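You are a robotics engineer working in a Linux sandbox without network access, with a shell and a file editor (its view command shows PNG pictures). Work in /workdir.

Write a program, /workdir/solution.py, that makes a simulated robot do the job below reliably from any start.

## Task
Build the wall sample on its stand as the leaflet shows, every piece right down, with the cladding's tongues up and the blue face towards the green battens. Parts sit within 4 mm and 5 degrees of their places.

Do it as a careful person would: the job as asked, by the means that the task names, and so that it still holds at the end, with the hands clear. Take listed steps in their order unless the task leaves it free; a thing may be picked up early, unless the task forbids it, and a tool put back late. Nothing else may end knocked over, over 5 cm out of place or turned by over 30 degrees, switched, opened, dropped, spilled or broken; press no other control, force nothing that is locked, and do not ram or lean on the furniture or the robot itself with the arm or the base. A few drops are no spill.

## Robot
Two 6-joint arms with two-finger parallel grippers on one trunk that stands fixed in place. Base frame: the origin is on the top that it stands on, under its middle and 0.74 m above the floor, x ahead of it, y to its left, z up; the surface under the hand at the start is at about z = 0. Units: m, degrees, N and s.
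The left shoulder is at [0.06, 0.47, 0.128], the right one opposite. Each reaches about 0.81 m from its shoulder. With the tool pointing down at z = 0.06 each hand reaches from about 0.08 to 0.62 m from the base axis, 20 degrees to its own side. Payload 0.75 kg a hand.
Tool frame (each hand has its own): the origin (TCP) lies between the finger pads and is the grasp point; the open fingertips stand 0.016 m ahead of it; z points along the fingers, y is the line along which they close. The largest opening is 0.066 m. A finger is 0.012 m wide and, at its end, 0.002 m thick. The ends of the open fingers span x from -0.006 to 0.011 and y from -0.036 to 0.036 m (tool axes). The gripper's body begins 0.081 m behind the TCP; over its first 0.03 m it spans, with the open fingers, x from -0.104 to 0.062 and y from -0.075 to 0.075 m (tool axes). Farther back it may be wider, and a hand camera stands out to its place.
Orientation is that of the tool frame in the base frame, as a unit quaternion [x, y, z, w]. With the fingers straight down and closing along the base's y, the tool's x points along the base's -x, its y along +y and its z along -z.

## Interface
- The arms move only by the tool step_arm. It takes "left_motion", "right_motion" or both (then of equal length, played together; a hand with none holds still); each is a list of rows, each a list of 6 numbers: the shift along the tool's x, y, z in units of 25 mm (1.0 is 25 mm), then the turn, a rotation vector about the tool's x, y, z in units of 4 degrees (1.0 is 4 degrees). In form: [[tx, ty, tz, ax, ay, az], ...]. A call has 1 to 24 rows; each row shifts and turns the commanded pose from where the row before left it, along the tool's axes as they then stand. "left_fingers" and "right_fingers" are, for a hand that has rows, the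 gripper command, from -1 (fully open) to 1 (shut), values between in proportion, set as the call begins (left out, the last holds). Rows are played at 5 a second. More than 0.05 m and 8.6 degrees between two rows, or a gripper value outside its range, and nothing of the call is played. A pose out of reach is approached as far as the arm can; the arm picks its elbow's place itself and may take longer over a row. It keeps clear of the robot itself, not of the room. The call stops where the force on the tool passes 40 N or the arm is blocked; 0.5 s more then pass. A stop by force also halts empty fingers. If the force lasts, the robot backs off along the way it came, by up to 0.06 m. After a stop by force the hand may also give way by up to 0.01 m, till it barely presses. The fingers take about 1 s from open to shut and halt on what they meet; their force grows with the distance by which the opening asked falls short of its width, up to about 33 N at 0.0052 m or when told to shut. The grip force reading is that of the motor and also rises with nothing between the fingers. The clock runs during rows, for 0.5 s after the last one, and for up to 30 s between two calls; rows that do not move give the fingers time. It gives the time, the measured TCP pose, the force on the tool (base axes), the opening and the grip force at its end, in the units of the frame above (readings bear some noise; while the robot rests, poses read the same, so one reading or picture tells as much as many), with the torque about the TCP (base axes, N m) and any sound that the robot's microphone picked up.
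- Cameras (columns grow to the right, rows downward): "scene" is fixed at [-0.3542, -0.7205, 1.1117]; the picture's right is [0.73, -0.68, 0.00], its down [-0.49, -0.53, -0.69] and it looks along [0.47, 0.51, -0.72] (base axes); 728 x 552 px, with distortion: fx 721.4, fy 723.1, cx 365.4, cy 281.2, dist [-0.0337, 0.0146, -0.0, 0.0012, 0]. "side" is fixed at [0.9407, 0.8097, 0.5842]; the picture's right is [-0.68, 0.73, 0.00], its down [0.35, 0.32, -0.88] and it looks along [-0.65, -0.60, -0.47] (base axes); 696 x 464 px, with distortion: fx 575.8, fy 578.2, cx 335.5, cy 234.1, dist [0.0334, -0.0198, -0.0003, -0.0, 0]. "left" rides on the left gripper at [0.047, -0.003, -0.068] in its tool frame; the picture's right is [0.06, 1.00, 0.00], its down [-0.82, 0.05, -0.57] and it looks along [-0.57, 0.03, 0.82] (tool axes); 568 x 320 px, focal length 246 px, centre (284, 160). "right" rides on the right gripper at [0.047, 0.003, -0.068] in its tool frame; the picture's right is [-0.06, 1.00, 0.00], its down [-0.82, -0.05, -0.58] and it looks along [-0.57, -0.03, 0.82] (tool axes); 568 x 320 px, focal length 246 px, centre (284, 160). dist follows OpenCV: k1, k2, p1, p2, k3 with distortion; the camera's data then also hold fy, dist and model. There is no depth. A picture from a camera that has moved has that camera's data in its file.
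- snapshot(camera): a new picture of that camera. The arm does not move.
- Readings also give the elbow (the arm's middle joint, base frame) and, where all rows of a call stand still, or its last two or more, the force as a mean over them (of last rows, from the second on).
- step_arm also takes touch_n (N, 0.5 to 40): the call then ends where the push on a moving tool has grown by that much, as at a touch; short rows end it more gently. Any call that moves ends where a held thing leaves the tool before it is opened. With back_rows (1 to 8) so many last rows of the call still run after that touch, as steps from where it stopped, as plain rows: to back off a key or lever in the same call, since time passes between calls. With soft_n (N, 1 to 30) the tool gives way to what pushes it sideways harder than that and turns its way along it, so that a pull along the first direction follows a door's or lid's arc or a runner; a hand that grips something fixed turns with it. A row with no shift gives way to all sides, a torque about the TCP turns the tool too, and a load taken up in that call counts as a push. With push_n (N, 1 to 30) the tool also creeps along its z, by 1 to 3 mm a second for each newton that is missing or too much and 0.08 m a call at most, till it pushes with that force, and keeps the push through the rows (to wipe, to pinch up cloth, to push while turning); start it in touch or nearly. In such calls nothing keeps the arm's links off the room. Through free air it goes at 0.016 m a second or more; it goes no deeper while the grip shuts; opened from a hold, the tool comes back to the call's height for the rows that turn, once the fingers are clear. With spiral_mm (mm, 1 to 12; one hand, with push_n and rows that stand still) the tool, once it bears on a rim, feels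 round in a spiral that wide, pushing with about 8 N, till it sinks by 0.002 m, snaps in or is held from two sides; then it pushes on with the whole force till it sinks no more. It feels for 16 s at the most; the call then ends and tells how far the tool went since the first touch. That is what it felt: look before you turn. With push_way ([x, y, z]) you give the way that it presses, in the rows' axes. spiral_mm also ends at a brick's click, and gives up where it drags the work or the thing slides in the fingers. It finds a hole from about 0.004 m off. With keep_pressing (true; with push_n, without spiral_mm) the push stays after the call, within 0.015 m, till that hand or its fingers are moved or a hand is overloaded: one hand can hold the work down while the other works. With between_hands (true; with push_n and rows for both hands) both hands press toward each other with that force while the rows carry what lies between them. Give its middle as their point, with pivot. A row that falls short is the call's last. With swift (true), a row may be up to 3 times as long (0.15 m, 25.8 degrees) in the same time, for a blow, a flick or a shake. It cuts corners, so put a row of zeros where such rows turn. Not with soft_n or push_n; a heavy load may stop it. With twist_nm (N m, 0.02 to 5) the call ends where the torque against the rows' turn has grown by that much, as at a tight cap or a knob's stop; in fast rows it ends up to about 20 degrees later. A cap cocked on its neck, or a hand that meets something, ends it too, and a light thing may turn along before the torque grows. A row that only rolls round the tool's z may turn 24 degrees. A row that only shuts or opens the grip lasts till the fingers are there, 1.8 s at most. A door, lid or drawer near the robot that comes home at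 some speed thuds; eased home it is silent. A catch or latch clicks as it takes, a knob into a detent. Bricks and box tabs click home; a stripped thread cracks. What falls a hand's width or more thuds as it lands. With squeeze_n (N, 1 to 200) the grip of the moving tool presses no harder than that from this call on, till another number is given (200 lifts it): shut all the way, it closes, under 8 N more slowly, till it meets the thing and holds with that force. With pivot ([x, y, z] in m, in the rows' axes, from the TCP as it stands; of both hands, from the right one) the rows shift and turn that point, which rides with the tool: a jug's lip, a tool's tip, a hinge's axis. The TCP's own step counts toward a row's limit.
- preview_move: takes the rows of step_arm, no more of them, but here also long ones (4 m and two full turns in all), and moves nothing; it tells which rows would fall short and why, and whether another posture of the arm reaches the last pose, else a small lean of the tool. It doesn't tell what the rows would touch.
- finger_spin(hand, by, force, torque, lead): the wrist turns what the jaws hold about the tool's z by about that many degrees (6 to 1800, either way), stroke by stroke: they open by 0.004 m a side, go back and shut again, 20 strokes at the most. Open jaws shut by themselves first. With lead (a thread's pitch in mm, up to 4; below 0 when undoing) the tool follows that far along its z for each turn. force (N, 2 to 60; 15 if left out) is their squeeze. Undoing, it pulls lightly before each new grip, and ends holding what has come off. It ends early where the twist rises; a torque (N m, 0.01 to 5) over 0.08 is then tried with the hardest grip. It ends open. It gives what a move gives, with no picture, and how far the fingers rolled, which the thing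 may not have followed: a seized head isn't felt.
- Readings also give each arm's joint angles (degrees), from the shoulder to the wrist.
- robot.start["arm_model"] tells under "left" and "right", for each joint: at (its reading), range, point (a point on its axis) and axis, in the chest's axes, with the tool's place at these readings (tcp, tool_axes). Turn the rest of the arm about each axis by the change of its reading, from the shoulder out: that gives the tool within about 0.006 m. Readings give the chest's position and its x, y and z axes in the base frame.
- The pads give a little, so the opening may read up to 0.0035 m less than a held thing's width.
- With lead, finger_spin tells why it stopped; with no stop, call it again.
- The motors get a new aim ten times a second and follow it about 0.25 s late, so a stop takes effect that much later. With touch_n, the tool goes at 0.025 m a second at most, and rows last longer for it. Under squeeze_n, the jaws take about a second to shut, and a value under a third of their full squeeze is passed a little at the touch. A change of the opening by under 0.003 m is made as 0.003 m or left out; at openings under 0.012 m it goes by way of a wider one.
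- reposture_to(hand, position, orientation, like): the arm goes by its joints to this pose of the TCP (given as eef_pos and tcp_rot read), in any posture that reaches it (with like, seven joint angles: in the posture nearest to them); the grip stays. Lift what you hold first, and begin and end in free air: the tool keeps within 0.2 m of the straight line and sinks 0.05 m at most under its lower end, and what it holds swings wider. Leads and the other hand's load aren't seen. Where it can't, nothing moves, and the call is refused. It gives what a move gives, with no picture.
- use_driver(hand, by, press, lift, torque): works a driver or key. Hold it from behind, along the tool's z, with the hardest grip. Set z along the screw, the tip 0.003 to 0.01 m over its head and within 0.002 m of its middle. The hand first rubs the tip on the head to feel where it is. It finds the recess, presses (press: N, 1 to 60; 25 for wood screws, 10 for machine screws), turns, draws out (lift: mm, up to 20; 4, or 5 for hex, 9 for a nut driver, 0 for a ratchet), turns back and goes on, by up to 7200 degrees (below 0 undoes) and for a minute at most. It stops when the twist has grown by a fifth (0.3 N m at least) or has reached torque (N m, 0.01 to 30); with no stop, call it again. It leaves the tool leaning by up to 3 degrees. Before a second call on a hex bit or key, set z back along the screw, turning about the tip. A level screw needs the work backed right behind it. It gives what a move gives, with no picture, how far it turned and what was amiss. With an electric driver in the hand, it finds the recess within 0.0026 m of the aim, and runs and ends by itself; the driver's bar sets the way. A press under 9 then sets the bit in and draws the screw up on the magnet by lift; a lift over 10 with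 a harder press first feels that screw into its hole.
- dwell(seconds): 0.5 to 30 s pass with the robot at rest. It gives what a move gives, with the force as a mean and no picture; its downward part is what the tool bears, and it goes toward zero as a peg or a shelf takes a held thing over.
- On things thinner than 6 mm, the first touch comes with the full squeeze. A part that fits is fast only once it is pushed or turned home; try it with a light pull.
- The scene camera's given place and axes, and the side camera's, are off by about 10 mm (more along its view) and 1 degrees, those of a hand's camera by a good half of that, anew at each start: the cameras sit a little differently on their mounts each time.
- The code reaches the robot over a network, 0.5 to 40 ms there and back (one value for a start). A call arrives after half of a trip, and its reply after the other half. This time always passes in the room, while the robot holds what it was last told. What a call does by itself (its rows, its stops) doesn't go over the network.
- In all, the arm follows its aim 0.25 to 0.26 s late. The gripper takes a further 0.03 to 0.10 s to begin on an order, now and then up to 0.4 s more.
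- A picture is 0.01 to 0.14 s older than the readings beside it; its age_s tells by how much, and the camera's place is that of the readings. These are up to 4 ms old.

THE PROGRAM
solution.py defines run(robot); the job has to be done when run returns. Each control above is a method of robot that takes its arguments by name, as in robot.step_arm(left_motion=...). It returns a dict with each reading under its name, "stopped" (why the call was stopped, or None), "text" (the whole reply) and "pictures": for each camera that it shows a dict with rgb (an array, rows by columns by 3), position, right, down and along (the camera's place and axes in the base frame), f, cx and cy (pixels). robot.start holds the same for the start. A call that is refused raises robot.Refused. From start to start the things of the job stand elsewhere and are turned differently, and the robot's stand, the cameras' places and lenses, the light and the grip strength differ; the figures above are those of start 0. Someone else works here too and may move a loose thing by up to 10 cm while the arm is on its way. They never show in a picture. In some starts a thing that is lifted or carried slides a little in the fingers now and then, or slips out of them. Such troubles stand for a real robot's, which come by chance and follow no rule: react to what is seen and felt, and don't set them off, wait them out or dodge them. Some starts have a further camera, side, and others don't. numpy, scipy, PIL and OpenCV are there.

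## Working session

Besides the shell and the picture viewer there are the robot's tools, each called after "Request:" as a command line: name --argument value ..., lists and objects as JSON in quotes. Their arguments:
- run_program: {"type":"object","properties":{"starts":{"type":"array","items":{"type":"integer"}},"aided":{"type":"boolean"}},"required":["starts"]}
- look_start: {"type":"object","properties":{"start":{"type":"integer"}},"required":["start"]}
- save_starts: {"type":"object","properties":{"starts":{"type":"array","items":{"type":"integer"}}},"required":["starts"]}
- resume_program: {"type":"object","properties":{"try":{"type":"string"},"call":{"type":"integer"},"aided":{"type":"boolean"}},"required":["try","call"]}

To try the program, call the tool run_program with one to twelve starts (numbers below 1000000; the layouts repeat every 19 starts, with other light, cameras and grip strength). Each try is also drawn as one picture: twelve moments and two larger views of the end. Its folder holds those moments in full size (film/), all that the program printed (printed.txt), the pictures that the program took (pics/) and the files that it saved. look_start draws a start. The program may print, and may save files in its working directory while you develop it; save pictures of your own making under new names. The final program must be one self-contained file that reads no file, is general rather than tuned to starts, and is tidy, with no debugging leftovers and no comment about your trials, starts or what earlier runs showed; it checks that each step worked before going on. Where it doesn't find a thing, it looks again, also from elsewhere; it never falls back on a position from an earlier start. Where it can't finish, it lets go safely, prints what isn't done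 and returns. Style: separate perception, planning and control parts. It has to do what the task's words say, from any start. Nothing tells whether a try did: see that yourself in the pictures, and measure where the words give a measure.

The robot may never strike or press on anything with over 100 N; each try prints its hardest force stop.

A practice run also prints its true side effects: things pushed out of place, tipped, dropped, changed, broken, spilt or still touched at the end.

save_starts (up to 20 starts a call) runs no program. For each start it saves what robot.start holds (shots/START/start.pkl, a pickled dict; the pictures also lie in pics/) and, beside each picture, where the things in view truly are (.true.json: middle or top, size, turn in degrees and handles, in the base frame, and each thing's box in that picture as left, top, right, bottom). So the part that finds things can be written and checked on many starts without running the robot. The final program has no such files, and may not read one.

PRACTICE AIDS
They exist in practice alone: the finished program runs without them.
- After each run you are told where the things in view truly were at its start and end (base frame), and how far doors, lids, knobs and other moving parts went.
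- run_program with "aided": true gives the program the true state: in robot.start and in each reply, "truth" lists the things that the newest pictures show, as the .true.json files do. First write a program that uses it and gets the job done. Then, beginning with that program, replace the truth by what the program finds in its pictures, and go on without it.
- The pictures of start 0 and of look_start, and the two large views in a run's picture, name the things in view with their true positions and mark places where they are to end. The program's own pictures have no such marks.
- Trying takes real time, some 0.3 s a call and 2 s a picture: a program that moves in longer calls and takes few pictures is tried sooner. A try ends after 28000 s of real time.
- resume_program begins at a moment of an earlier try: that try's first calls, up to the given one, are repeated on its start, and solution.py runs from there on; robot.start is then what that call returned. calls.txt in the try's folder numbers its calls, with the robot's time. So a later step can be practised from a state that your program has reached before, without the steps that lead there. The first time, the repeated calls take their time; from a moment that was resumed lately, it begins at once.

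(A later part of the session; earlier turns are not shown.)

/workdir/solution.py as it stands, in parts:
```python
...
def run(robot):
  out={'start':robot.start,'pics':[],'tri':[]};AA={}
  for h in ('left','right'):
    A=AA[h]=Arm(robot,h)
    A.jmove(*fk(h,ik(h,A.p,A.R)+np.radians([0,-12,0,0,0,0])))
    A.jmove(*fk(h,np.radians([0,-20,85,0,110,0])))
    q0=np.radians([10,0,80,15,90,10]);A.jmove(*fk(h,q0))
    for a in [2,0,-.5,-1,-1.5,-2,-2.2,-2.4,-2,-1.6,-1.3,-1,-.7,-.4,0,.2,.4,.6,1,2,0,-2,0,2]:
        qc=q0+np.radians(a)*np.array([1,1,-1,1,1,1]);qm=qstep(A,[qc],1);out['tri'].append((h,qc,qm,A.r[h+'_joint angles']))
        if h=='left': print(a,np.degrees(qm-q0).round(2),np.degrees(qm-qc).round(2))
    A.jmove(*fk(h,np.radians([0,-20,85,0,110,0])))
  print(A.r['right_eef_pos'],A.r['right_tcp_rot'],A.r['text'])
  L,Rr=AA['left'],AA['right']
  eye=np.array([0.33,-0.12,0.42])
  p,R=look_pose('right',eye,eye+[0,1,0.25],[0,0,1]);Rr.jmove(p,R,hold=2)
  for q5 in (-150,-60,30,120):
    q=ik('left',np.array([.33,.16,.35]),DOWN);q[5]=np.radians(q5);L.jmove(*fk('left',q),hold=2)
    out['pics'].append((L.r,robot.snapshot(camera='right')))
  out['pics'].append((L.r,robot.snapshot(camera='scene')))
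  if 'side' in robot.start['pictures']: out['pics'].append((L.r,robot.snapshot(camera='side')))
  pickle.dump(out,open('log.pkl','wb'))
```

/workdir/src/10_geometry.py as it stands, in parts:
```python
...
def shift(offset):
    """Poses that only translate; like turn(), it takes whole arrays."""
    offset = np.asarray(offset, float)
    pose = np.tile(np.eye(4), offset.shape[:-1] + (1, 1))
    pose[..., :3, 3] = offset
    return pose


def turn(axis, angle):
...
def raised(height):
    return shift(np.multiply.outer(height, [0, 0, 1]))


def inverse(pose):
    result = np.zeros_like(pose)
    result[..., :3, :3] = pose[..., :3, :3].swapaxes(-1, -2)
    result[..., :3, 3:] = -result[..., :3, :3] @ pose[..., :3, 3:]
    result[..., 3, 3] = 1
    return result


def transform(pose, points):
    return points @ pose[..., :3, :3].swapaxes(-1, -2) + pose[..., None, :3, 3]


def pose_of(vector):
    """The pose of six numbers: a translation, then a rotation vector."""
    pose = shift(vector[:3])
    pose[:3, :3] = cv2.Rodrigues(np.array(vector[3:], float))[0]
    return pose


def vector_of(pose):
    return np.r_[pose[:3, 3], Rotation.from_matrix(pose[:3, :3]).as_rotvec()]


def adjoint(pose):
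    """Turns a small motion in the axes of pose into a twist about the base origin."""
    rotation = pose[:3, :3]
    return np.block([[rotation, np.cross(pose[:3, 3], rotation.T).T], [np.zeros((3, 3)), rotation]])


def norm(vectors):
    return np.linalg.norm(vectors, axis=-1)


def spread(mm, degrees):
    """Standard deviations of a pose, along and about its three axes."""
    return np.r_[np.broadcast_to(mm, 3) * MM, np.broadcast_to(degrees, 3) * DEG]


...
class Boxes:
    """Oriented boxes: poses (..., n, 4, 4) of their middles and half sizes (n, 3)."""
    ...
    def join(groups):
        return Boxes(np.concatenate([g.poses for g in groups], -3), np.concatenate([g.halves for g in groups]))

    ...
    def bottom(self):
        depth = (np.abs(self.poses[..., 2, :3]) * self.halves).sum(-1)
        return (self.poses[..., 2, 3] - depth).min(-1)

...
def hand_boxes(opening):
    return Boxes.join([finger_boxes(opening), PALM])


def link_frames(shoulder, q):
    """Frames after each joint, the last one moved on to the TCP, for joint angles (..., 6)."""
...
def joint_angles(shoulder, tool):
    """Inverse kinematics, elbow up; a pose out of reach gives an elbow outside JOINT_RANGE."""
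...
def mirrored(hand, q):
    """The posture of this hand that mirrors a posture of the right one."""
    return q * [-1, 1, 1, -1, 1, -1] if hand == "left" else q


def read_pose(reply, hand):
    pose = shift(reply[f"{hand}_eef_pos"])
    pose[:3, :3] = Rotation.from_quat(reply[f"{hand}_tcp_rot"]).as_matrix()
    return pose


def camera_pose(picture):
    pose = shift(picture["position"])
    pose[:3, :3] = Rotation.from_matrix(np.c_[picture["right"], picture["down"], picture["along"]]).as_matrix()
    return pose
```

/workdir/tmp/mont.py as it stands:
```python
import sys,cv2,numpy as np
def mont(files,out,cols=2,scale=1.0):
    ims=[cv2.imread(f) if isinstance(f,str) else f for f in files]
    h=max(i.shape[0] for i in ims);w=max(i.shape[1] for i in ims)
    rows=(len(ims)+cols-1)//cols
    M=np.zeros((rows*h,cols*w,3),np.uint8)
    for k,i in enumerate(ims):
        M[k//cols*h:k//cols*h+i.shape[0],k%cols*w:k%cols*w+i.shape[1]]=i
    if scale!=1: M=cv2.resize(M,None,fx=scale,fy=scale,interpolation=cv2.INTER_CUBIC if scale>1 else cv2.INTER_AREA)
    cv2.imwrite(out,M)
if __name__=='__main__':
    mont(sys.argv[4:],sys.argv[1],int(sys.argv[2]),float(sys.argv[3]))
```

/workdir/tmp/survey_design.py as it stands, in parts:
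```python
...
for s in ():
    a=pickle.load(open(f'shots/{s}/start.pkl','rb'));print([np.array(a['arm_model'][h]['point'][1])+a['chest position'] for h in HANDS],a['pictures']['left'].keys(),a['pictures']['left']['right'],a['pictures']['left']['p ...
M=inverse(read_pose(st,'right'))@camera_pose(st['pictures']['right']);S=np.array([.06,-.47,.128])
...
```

```bash
cd /workdir; cat > src/20_things.py <<'E'
# ---- The things ----------------------------------------------------------------------
# Each kind is drawn upright, with the origin in the middle of its underside.

TABLE, DARK, WHITE, PINE, CEDAR, WOOL, GREEN, BROWN, BLUE = range(9)

HALF_TURN = turn(Z, np.pi)
UPRIGHT = np.eye(4)
ON_FACE = [turn(Y, np.pi / 2), turn(Y, -np.pi / 2)]
ON_SIDE = [turn(X, np.pi / 2), turn(X, -np.pi / 2)]
UPSIDE_DOWN = turn(X, np.pi)


def outline(x0, x1, y0, y1, z):
    ring = np.array([(x0, y0, z), (x1, y0, z), (x1, y1, z), (x0, y1, z)]) * MM
    return np.stack([ring, np.roll(ring, 1, 0)], 1)


class Kind:
    """The shape of a thing, with what the cameras and the fingers can use of it.

    colours  one for each box
    marks    outlines of slots and holes
    rests    the ways it can lie on the table
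    grips    (closing axis, width, points between the pads)
    twins    the turns about its middle that leave it as it was
    """

    def __init__(self, name, boxes, colours, marks=(), rests=(UPRIGHT,), grips=(), twins=(UPRIGHT, HALF_TURN)):
        self.name, self.boxes, self.colours, self.grips = name, boxes, np.array(colours), grips
        self.height = boxes.top()
        self.middle = boxes.poses[0, :3, 3] * [0, 0, 1]
        self.twins = [shift(self.middle) @ twin @ shift(-self.middle) for twin in twins]
        self.rests = [self.laid(rest) for rest in rests]
        edges = np.concatenate([boxes.edges(), *marks])
        self.edges = edges[np.unique(np.c_[edges.sum(1), np.abs(edges[:, 0] - edges[:, 1])].round(5),
                                     axis=0, return_index=True)[1]]

    def laid(self, rotation):
        """The pose with this rotation that rests on z = 0 with its middle over the origin."""
        pose = rotation @ shift(-self.middle)
        return raised(-self.boxes.at(pose).bottom()) @ pose


def block(x, y, z0, z1):
    return -x / 2, x / 2, -y / 2, y / 2, z0, z1


def sheet_grips(thickness, height):
    return [(X, thickness, [(0, y, height - depth) for y in (0, -20, 20) for depth in (20, 8)])]


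ALL_TWINS = (UPRIGHT, HALF_TURN, UPSIDE_DOWN, HALF_TURN @ UPSIDE_DOWN)
SHEET_RESTS = (UPRIGHT, ON_SIDE[0], ON_FACE[0])

PLASTER = Kind("plasterboard", Boxes.of(block(12.5, 152, 0, 120)), [WHITE], rests=SHEET_RESTS,
               grips=sheet_grips(12.5, 120), twins=ALL_TWINS)
STRAND = Kind("strand board", Boxes.of(block(15, 152, 0, 157)), [PINE], rests=SHEET_RESTS,
              grips=sheet_grips(15, 157), twins=ALL_TWINS)
FIBRE = Kind("fibre board", Boxes.of((-11, 0, -76, 76, 0, 172), (0, 11, -76, 76, 0, 172)), [BROWN, BLUE],
             rests=(UPRIGHT, ON_SIDE[0], *ON_FACE), grips=sheet_grips(22, 172), twins=(UPRIGHT, UPSIDE_DOWN))
CLADDING = Kind("cladding board", Boxes.of(block(19, 152, 0, 38), block(6, 146, 38, 46)), [CEDAR, CEDAR],
                rests=(UPRIGHT, ON_FACE[0], ON_SIDE[0], UPSIDE_DOWN),
                grips=[(X, 19, [(0, y, 23) for y in (0, -20, 20, -50, 50)]), (Z, 46, [(0, y, 23) for y in (0, -50, 50)])])
BATTEN = Kind("batten", Boxes.of(block(25, 38, 0, 158)), [GREEN], rests=(UPRIGHT, ON_FACE[0], ON_SIDE[0]),
              grips=[(axis, width, [(0, 0, z) for z in (148, 138, 110)]) for axis, width in ((X, 25), (Y, 38))],
              twins=ALL_TWINS)
INSULATION = Kind("insulation block", Boxes.of(block(58, 60.5, 0, 118)), [WOOL], rests=(UPRIGHT, ON_FACE[0], ON_SIDE[0]),
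                  grips=[(axis, width, [(0, 0, z) for z in (108, 85)]) for axis, width in ((X, 58), (Y, 60.5))],
                  twins=ALL_TWINS)
STUD = Kind("stud", Boxes.of(block(58, 45, 0, 120), block(30, 16, 120, 146)), [PINE, PINE],
            rests=(UPRIGHT, ON_FACE[0], ON_SIDE[0]),
            grips=[(X, 30, [(0, 0, 140)]), (Y, 16, [(0, 0, 140)]),
                   (Y, 45, [(0, 0, 105), (0, 0, 80)]), (X, 58, [(0, 0, 105), (0, 0, 80)])])
PLATE = Kind("top plate", Boxes.of(block(58, 152, 0, 30)), [PINE],
             marks=[outline(-16, 16, 44.5 * s, 62 * s, z) for s in (-1, 1) for z in (0, 30)],
             rests=(UPRIGHT, ON_FACE[0], ON_SIDE[0]),
             grips=[(X, 58, [(0, y, 22) for y in (0, -20, 20, -45, 45)]), (Z, 30, [(0, y, 15) for y in (0, -30, 30)])],
             twins=ALL_TWINS)

STAND = Kind("stand",
             Boxes.of(block(230, 200, 0, 33.7), (-53, 5, -76, 76, 33.7, 64),
                      *[(-39, -9, 45.5 * s, 61.5 * s, 64, 80) for s in (-1, 1)],
                      *[(61.4, 87.1, 66.3 * s, 79.5 * s, 33.7, 158) for s in (-1, 1)]),
             [BROWN, PINE, PINE, PINE, WHITE, WHITE],
             marks=[outline(x0, x1, -76.6, 76.6, 33.7) for x0, x1 in ((-90.3, -76), (-72.3, -56.5), (8.5, 31.5))]
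             + [outline(34.8, 60.5, 25.1 * s, 64.2 * s, 33.7) for s in (-1, 1)], twins=(UPRIGHT,))
RACK = Kind("rack", Boxes.of(block(252, 190, 0, 24)), [DARK])
LEAFLET = Kind("leaflet", Boxes.join([Boxes.of(block(420, 2, 0, 296)).at(shift([0, -0.095, 0]) @ turn(X, -27 * DEG))]),
               [WHITE], twins=(UPRIGHT,))


E
cat > src/30_belief.py <<'E'
# ======================================================================================
# Perception
# ======================================================================================

class Belief:
    """One Gaussian over everything that is uncertain: arm errors and the poses of things."""

    def __init__(self):
        self.mean, self.cov = np.zeros(0), np.zeros((0, 0))

    def add(self, sigma):
        slot = len(self.mean) + np.arange(len(sigma))
        self.mean, self.cov = np.pad(self.mean, (0, len(sigma))), np.pad(self.cov, (0, len(sigma)))
        self.fade(slot, sigma)
        return slot

    def fade(self, slot, sigma, keep=0.0):
        """Keeps a share of what is known of these numbers and adds new uncertainty."""
        self.mean[slot] *= keep
        self.cov[slot] *= keep
        self.cov[:, slot] *= keep
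        self.cov[slot, slot] += np.square(sigma)


class ArmModel:
    """Where an arm and its camera truly are, given the joint angles that its motors read."""

    OFFSET = np.array([1.5, 1.2, 1.2, 2.5, 2.5, 2.5]) * DEG
    DRIFT = np.array([0.07, 0.07, 0.1, 0.12, 0.12, 0.1]) * DEG
    LOAD_FLEX = np.array([0, 0.1, 0.2, 0.2, 0.2, 0.1]) * DEG
    BASE = np.array([1.5, 1.5, 1.0]) * MM
    MOUNT = spread(5, 0.7)

    def __init__(self, start, hand, belief):
        self.hand, self.belief = hand, belief
        self.shoulder = np.add(start["arm_model"][hand]["point"][1], start["chest position"])
        self.range = np.sort(mirrored(hand, JOINT_RANGE.T), 0)
        self.nominal_mount = inverse(read_pose(start, hand)) @ camera_pose(start["pictures"][hand])
        self.offset, self.drift, self.base, self.mount = map(belief.add, (self.OFFSET, self.DRIFT, self.BASE, self.MOUNT))
        self.read(start)
        self.seen_at = self.q

    def read(self, reply):
        self.q = joint_angles(self.shoulder, read_pose(reply, self.hand))
        self.opening = reply[f"{self.hand}_gripper_width"]

    def errors(self):
        mean = self.belief.mean
        return self.shoulder + mean[self.base], mean[self.offset] + mean[self.drift]

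    def frames(self, q=None):
        shoulder, offset = self.errors()
        return link_frames(shoulder, (self.q if q is None else q) + offset)

    def pose(self, q=None):
        return self.frames(q)[-1]

    def camera_mount(self):
        return self.nominal_mount @ pose_of(self.belief.mean[self.mount])

    def solve(self, tool):
        """The joint readings at which the tool truly has this pose."""
        shoulder, offset = self.errors()
        return joint_angles(shoulder, tool) - offset

    def slack(self, q):
        """How far the nearest joint is from the end of its range."""
        return np.minimum(q - self.range[0], self.range[1] - q).min(-1)

    def links(self, q=None):
        frames = self.frames(q)
        return Boxes.join([UPPER_ARM.at(frames[1]), LOWER_ARM.at(frames[3])])

    def foot(self):
        return ARM_FOOT.at(shift(self.shoulder))

    def boxes(self):
        return Boxes.join([self.links(), hand_boxes(self.opening).at(self.pose())])

    def jacobian(self, q=None):
        """The twist of the tool for a change of each uncertain number."""
        result = np.zeros((6, len(self.belief.mean)))
        axes = [adjoint(frame)[:, 3 + axis] for frame, axis in zip(self.frames(q), (Z, Y, Y, Z, Y, Z))]
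        result[:, self.offset] = result[:, self.drift] = np.transpose(axes)
        result[:3, self.base] = np.eye(3)
        return result

    def moved_to(self, q):
        """The part of the error that depends on posture fades as the posture changes."""
        keep = np.exp(-norm(q - self.seen_at) / 0.6)
        self.belief.fade(self.drift, self.DRIFT * np.sqrt(1 - keep ** 2), keep)
        self.seen_at = q

    def load_changed(self):
        self.belief.fade(self.drift, self.LOAD_FLEX, 0.5)


class Body:
    """A thing whose pose is tracked, on the table or relative to a carrier (a hand or the stand)."""

    def __init__(self, kind, belief, pose, sigma):
        self.kind, self.belief = kind, belief
        self.slot = belief.add(sigma)
        self.put(pose, sigma)

    def put(self, pose, sigma, carrier=None, pivot=None):
        """Starts afresh from this pose; sigma holds in the axes of pivot (level at its middle if left out)."""
        if pivot is None:
            pivot = pose @ shift(self.kind.middle)
            pivot[:3, :3] = np.eye(3)
        self.carrier = carrier
        self.pivot = pivot if carrier is None else inverse(carrier.pose()) @ pivot
        self.rest = inverse(pivot) @ pose
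        self.belief.fade(self.slot, sigma)

    def frame(self):
        local = self.pivot @ pose_of(self.belief.mean[self.slot])
        return local if self.carrier is None else self.carrier.pose() @ local

    def pose(self):
        return self.frame() @ self.rest

    def boxes(self):
        return self.kind.boxes.at(self.pose())

    def jacobian(self):
        result = np.zeros((6, len(self.belief.mean))) if self.carrier is None else self.carrier.jacobian()
        result[:, self.slot] = adjoint(self.frame())
        return result

    def loosen(self, sigma):
        self.belief.fade(self.slot, sigma, 1.0)


E
cat > src/55_route.py <<'E'
# ---- Routes --------------------------------------------------------------------------

HAND_POINTS = np.array([[0, 0, 0.016], [-0.1, 0, -0.1], [0, 0.075, -0.08], [0, -0.075, -0.08]])


def clearance(arm, q, carried, obstacles):
    """Least distance of the arm in postures q (n, 6), with the boxes that its tool carries, from anything."""
    frames = arm.frames(q)
    placed = carried.at(frames[-1])
    least = np.minimum.reduce([placed.bottom(), placed.gap(Boxes.join([obstacles, arm.foot()])),
                               arm.links(q).gap(obstacles)])
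    outer = carried[carried.poses[:, 2, 3] > -0.15]
    folded = np.minimum(outer.at(inverse(frames[1]) @ frames[-1]).gap(UPPER_ARM, 0.03) - 0.012,
                        outer.at(inverse(frames[3]) @ frames[-1]).gap(LOWER_ARM, 0.03) - 0.004)
    return np.where(folded < 0, np.minimum(least, folded), least)


def travel(arm, a, b):
    """How far the hand's farthest-moving point goes between postures."""
    return norm(transform(arm.pose(a), HAND_POINTS) - transform(arm.pose(b), HAND_POINTS)).max(-1)


def route(arm, start, goal, carried, obstacles, rng, floor=0.0):
    """Postures that lead from start to goal in straight joint moves, as high and wide of things as can be.

    The clearance that is asked for tapers to what the two ends themselves have.
    """
    ends = np.array([start, goal])
    end_gap = clearance(arm, ends, carried, obstacles)
    end_height = carried.at(arm.pose(ends)).bottom()
    count = 90
    vias = start + np.clip(rng.uniform(-0.4, 1.4, (count, 1)), 0, 1) * (goal - start)
    change = rng.normal([0, -18, 0, 0, 0, 0], [9, 16, 14, 8, 6, 8], (count, 6)) * DEG * rng.uniform(0.15, 1.3, (count, 1))
    change[:, 4] -= change[:, 1] + change[:, 2]
    vias = np.clip(vias + change, *arm.range)

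    for margin, height, taper in ((0.04, 0.2, 0.25), (0.03, 0, 0.2), (0.018, 0, 0.1), (0.01, 0, 0.03)):
        def free(q):
            away = travel(arm, q[:, None], ends)
            high = carried.at(arm.pose(q)).bottom() >= np.minimum(max(height, floor), (end_height + 2 * taper * away).min(1)) - 0.004
            return high & (clearance(arm, q, carried, obstacles) >= np.minimum(margin, (end_gap + taper * away).min(1)) - 0.002)

        def open_between(a, b):
            steps = int(norm((b - a) * [0.6, 0.6, 0.45, 0.3, 0.3, 0.12]) / margin * 1.5) + 4
            return free(np.linspace(a, b, steps)).all()

        if open_between(start, goal):
            return ends[1:]
        path = search_graph(np.r_[ends, vias[free(vias)]], open_between)
        if path is not None:
            return path
    return None


def search_graph(nodes, open_between):
    """Shortest way from node 0 to node 1; edges are tested only when a way would use them."""
    cost = norm((nodes[:, None] - nodes) * [1, 1, 0.8, 0.5, 0.5, 0.3]) + 0.1
    tested = set()
    for _ in range(120):
        before = dijkstra(cost, indices=0, return_predecessors=True)[1]
        if before[1] < 0:
            break
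        way = [1]
        while way[0] != 0:
            way.insert(0, before[way[0]])
        for a, b in zip(way, way[1:]):
            if (a, b) not in tested and not open_between(nodes[a], nodes[b]):
                cost[a, b] = cost[b, a] = 0
                break
            tested.add((a, b))
        else:
            return nodes[way[1:]]
    return None


E
cat > src/60_control.py <<'E'
# ======================================================================================
# Control
# ======================================================================================

class Stopped(Exception):
    """A move did not run to its end."""


class Drive:
    """Moves one arm so that its joints read what is asked, in spite of their friction.

    Each joint trails its command by a play that opposes its last motion, and the command itself
    carries a bias. Both are learnt from where the joints come to rest.
    """

    PLAY = np.array([0.18, 0.5, 0.42, 0.22, 0.18, 0.15]) * DEG
    ROW_UNITS = np.r_[[0.025] * 3, [4 * DEG] * 3]

    def __init__(self, robot, arm):
        self.robot, self.arm = robot, arm
        self.aim = read_pose(robot.start, arm.hand)
        self.play, self.lag = self.PLAY.copy(), np.zeros(6)
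        self.doubt = np.tile(np.diag([0.5 * DEG, 0.1 * DEG]) ** 2, (6, 1, 1))

    def step(self, rows, **options):
        hand = self.arm.hand
        reply = self.robot.step_arm(**{f"{hand}_motion": rows}, **options)
        self.arm.read(reply)
        if reply["stopped"] or "out of reach" in reply["text"]:
            self.aim, self.lag = read_pose(reply, hand), np.zeros(6)
            self.doubt[:, 0, 0] += DEG ** 2
            raise Stopped(f"the {hand} arm stopped: {reply['stopped'] or 'out of reach'}")

    def follow(self, path, pace=0.03, touching=False):
        """Goes through the postures of path, easing in and out; pace is the hand's way in one row."""
        start = self.arm.q
        path = np.array([start, *path])
        legs = np.maximum(travel(self.arm, path[:-1], path[1:]), np.abs(np.diff(path, axis=0)).max(1) * 0.3)
        along = np.r_[0, np.cumsum(legs + 1e-6)]
        speeds = np.ones(int(along[-1] / pace) + 3)
        speeds[[0, -1]], speeds[-2] = 0.4, 0.7
        postures = np.stack([np.interp(np.cumsum(speeds) / speeds.sum() * along[-1], along, joint) for joint in path.T], 1)
        rows = []
        for before, posture in zip([start, *postures], postures):
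            self.lag = np.clip(self.lag + (posture - before) / (0.06 * DEG), -1, 1)
            command = posture + self.play * self.lag
            rows += self.rows_to(link_frames(self.arm.shoulder, command)[-1])
        rows.append([0.0] * 6)
        for first in range(0, len(rows), 24):
            self.step(rows[first:first + 24])
        if not touching:
            self.learn(command, start, along[-1])

    def rows_to(self, aim):
        motion = vector_of(inverse(self.aim) @ aim)
        count = int(max(norm(motion[:3]) / 0.048, norm(motion[3:]) / (8.3 * DEG))) + 1
        part = pose_of(np.r_[0, 0, 0, motion[3:] / count])[:3, :3]
        self.aim = aim
        return [(np.r_[motion[:3] @ np.linalg.matrix_power(part, i), motion[3:]] / count / self.ROW_UNITS).tolist()
                for i in range(count)]

    def learn(self, command, start, distance):
        trail = command - self.arm.q
        sliding = (self.arm.q - start) * self.lag > 0.15 * DEG
        self.lag = np.where(sliding, self.lag, np.clip(trail / self.play, -1, 1))
        self.doubt[:, 0, 0] += (0.03 * DEG) ** 2 + (1.5 * DEG * min(distance, 0.4)) ** 2
        slope = np.c_[np.ones(6), self.lag]
        gain = (self.doubt @ slope[..., None])[..., 0]
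        gain /= ((gain * slope).sum(1) + (0.1 * DEG) ** 2)[:, None]
        gain[np.abs(self.lag) < 1] = 0
        bias, more_play = (gain * (trail - self.play * self.lag)[:, None]).T
        self.doubt -= gain[..., None] @ slope[:, None] @ self.doubt
        self.play = np.clip(self.play + more_play, 0.3 * self.PLAY, 2.5 * self.PLAY)
        self.aim = link_frames(self.arm.shoulder, command - bias)[-1]

    def fingers(self, opening):
        command = float(np.clip(1 - 2 * opening / FULL_OPENING, -1, 1))
        self.step([[0.0] * 6], **{f"{self.arm.hand}_fingers": command})


E
cat > build.py <<'E'
import glob,sys
extra=[a for a in sys.argv[1:]]
s=''.join(open(f).read() for f in sorted(glob.glob('/workdir/src/*.py')))
open('/workdir/dev/sol.py','w').write(s.rstrip()+'\n')
open('/workdir/solution.py','w').write(s.rstrip()+'\n'+''.join('\n\n'+open(f).read() for f in extra))
E
cat > dev/rec.py <<'E'
import pickle,time
class Recorder:
    def __init__(s,robot): s.robot=robot;s.start=robot.start;s.Refused=robot.Refused;s.log=[];s.t0=time.time()
    def __getattr__(s,name):
        def call(**k):
            r=getattr(s.robot,name)(**k);s.log.append((name,k,r));return r
        return call
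    def save(s):
        pickle.dump(dict(start=s.start,log=s.log),open('log.pkl','wb'));print('real',round(time.time()-s.t0),'calls',len(s.log))
E
cat > dev/x_survey.py <<'E'
import sys;sys.path.insert(0,'/workdir/dev')
from rec import Recorder
PARK=np.array([-20,-35,95,0,115,0])*DEG
SURVEY=np.array([[-32, 0, 66, 41, 120, 99], [-35, -39, 96, -22, 105, -98], [-23, 1, 52, -13, 118, -99], [-15, -11, 78, -1, 117, -81], [9, 8, 55, 14, 112, -84],  [45, 19, 41, 14, 119, -83], [58, -25, 94, -16, 108, -48], [68, -38, 88, 24, 105, 65], [71, -21, 72, 26, 105, 90], [66, -18, 88, -18, 111, 90], [70, 2, 59, 3, 98, 99],[51, 20, 44, 39, 96, 93], [52, -10, 77, 3, 118, 88], [28, -3, 73, -14, 117, 82]])*DEG
def run(robot):
    robot=Recorder(robot);np.set_printoptions(suppress=True,precision=2,linewidth=200)
    B=Belief();A={h:ArmModel(robot.start,h,B) for h in HANDS};D={h:Drive(robot,A[h]) for h in HANDS};rng=np.random.default_rng(0)
    def go(h,q):
        o=A[[x for x in HANDS if x!=h][0]]
        path=route(A[h],A[h].q,q,hand_boxes(.066),Boxes.join([MAST,o.boxes(),o.foot()]),rng,0.29)
        try:
            for p in path: D[h].follow([p],0.035)
        except Stopped as e: print(e,q/DEG,A[h].q/DEG)
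    try:
        for h in HANDS:
            D[h].follow([A[h].q+np.array([0,-14,0,0,0,0])*DEG]);go(h,mirrored(h,PARK))
        for h in HANDS:
            E=[]
            for q in SURVEY:
                q=mirrored(h,q);go(h,q);robot.snapshot(camera=h);E.append((A[h].q-q)/DEG)
            go(h,mirrored(h,PARK));print(h,'rms',np.sqrt(np.square(E).mean(0)),'play',D[h].play/DEG)
    finally: robot.save()
E
python3 build.py dev/x_survey.py; python3 -c "import solution"
```

```text
(no output)
```

Request:
run_program --starts '[0,3]' --aided true

```text
start 0: the program ran to its end; ended at 104 s after 64 calls; force stops 0; side effects: none; picture: runs/010_start0/film.png
truly, at the start (base frame, m): sample stand middle [0.201, 0.095, 0.079], turned 174.0 degrees; plasterboard piece middle [0.285, 0.37, 0.066], turned -90.0 degrees; strand board piece middle [0.285, 0.42, 0.085], turned -90.0 degrees; fibre board piece middle [0.285, 0.31, 0.092], turned -90.0 degrees; treated batten middle [0.218, 0.622, 0.013], turned -132.0 degrees; tenoned stud middle [0.357, -0.105, 0.074], turned 32.0 degrees; treated batten middle [0.333, 0.554, 0.079], turned 23.0 degrees; tenoned stud middle [0.425, -0.188, 0.074], turned -4.0 degrees; insulation block middle [0.566, -0.269, 0.06], turned 7.0 degrees; top plate middle [0.206, -0.324, 0.015], turned -170.0 degrees; cladding board middle [0.219, -0.143, 0.023], turned -2.0 degrees; cladding board middle [0.438, 0.11, 0.023], turned 78.0 degrees; cladding board middle [0.431, -0.017, 0.023], turned -79.0 degrees
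truly, at the end (base frame, m): sample stand middle [0.201, 0.095, 0.079], turned 174.0 degrees; plasterboard piece middle [0.285, 0.37, 0.066], turned -90.0 degrees; strand board piece middle [0.285, 0.42, 0.085], turned -90.0 degrees; fibre board piece middle [0.285, 0.31, 0.092], turned -90.0 degrees; treated batten middle [0.218, 0.622, 0.013], turned -132.0 degrees; tenoned stud middle [0.357, -0.105, 0.074], turned 32.0 degrees; treated batten middle [0.333, 0.554, 0.079], turned 23.0 degrees; tenoned stud middle [0.425, -0.188, 0.074], turned -4.0 degrees; insulation block middle [0.566, -0.269, 0.06], turned 7.0 degrees; top plate middle [0.206, -0.324, 0.015], turned -170.0 degrees; cladding board middle [0.219, -0.143, 0.023], turned -2.0 degrees; cladding board middle [0.438, 0.11, 0.023], turned 78.0 degrees; cladding board middle [0.431, -0.017, 0.023], turned -79.0 degrees
left rms [0.45 0.5  0.49 0.43 0.35 0.36] play [0.15 0.29 0.3  0.25 0.06 0.3 ]
right rms [0.42 0.61 0.64 0.4  0.5  0.41] play [0.16 0.24 0.28 0.2  0.14 0.29]
real 131 calls 64

start 3: the program ran to its end; ended at 108 s after 64 calls; force stops 0; side effects: none; picture: runs/010_start3/film.png
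truly, at the start (base frame, m): sample stand middle [0.242, 0.025, 0.079], turned -93.0 degrees; plasterboard piece middle [0.285, 0.27, 0.066], turned -90.0 degrees; strand board piece middle [0.285, 0.33, 0.085], turned -90.0 degrees; fibre board piece middle [0.285, 0.21, 0.092], turned -90.0 degrees; treated batten middle [0.338, 0.477, 0.028], turned 90.0 degrees; tenoned stud middle [0.427, -0.184, 0.074], turned 90.0 degrees; treated batten middle [0.476, 0.257, 0.079], turned 22.0 degrees; tenoned stud middle [0.392, -0.276, 0.074], turned -118.0 degrees; insulation block middle [0.518, -0.423, 0.06], turned 142.0 degrees; top plate middle [0.269, -0.328, 0.015], turned 31.0 degrees; cladding board middle [0.259, -0.156, 0.023], turned -61.0 degrees; cladding board middle [0.074, -0.245, 0.023], turned -51.0 degrees; cladding board middle [0.401, -0.044, 0.023], turned 171.0 degrees; leaflet middle [0.618, 0.052, 0.133], turned -88.0 degrees
truly, at the end (base frame, m): sample stand middle [0.242, 0.025, 0.079], turned -93.0 degrees; plasterboard piece middle [0.285, 0.27, 0.066], turned -90.0 degrees; strand board piece middle [0.285, 0.33, 0.085], turned -90.0 degrees; fibre board piece middle [0.285, 0.21, 0.092], turned -90.0 degrees; treated batten middle [0.338, 0.477, 0.028], turned 90.0 degrees; tenoned stud middle [0.427, -0.184, 0.074], turned 90.0 degrees; treated batten middle [0.476, 0.257, 0.079], turned 22.0 degrees; tenoned stud middle [0.392, -0.276, 0.074], turned -118.0 degrees; insulation block middle [0.518, -0.423, 0.06], turned 142.0 degrees; top plate middle [0.269, -0.328, 0.015], turned 31.0 degrees; cladding board middle [0.259, -0.156, 0.023], turned -61.0 degrees; cladding board middle [0.074, -0.245, 0.023], turned -51.0 degrees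; cladding board middle [0.401, -0.044, 0.023], turned 171.0 degrees
left rms [0.47 0.55 0.4  0.64 0.43 0.28] play [0.15 0.26 0.34 0.21 0.08 0.17]
right rms [0.6  0.68 0.46 0.44 0.44 0.35] play [0.12 0.19 0.3  0.29 0.1  0.14]
real 132 calls 64
```

```bash
cd /workdir; python3 - <<'E'
import sys;sys.path[:0]=['dev','tmp']
from mont import mont
import glob
f=sorted(glob.glob('runs/010_start3/pics/*.png'))[4:]
mont(f,'tmp/a.png',5,0.62)
E
ls -l --time-style=full-iso runs/010_start*/log.pkl runs/010_start3/pics | cut -c25- | head -24
```

```text
 18767609 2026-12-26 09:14:06.544006738 +0000 runs/010_start0/log.pkl
 18769013 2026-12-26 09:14:08.292006738 +0000 runs/010_start3/log.pkl



    198 1970-01-01 00:00:00.000000000 +0000 000_left.json
 294171 1970-01-01 00:00:00.000000000 +0000 000_left.png
    200 1970-01-01 00:00:00.000000000 +0000 000_right.json
 253623 1970-01-01 00:00:00.000000000 +0000 000_right.png
    276 1970-01-01 00:00:00.000000000 +0000 000_scene.json
 569711 1970-01-01 00:00:00.000000000 +0000 000_scene.png
    276 1970-01-01 00:00:00.000000000 +0000 000_side.json
 465136 1970-01-01 00:00:00.000000000 +0000 000_side.png
    200 1970-01-01 00:00:00.000000000 +0000 008_left.json
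 285104 1970-01-01 00:00:00.000000000 +0000 008_left.png
    199 1970-01-01 00:00:00.000000000 +0000 012_left.json
 286566 1970-01-01 00:00:00.000000000 +0000 012_left.png
    199 1970-01-01 00:00:00.000000000 +0000 015_left.json
 286679 1970-01-01 00:00:00.000000000 +0000 015_left.png
    198 1970-01-01 00:00:00.000000000 +0000 017_left.json
 295225 1970-01-01 00:00:00.000000000 +0000 017_left.png
    202 1970-01-01 00:00:00.000000000 +0000 019_left.json
 315129 1970-01-01 00:00:00.000000000 +0000 019_left.png
    202 1970-01-01 00:00:00.000000000 +0000 022_left.json
```

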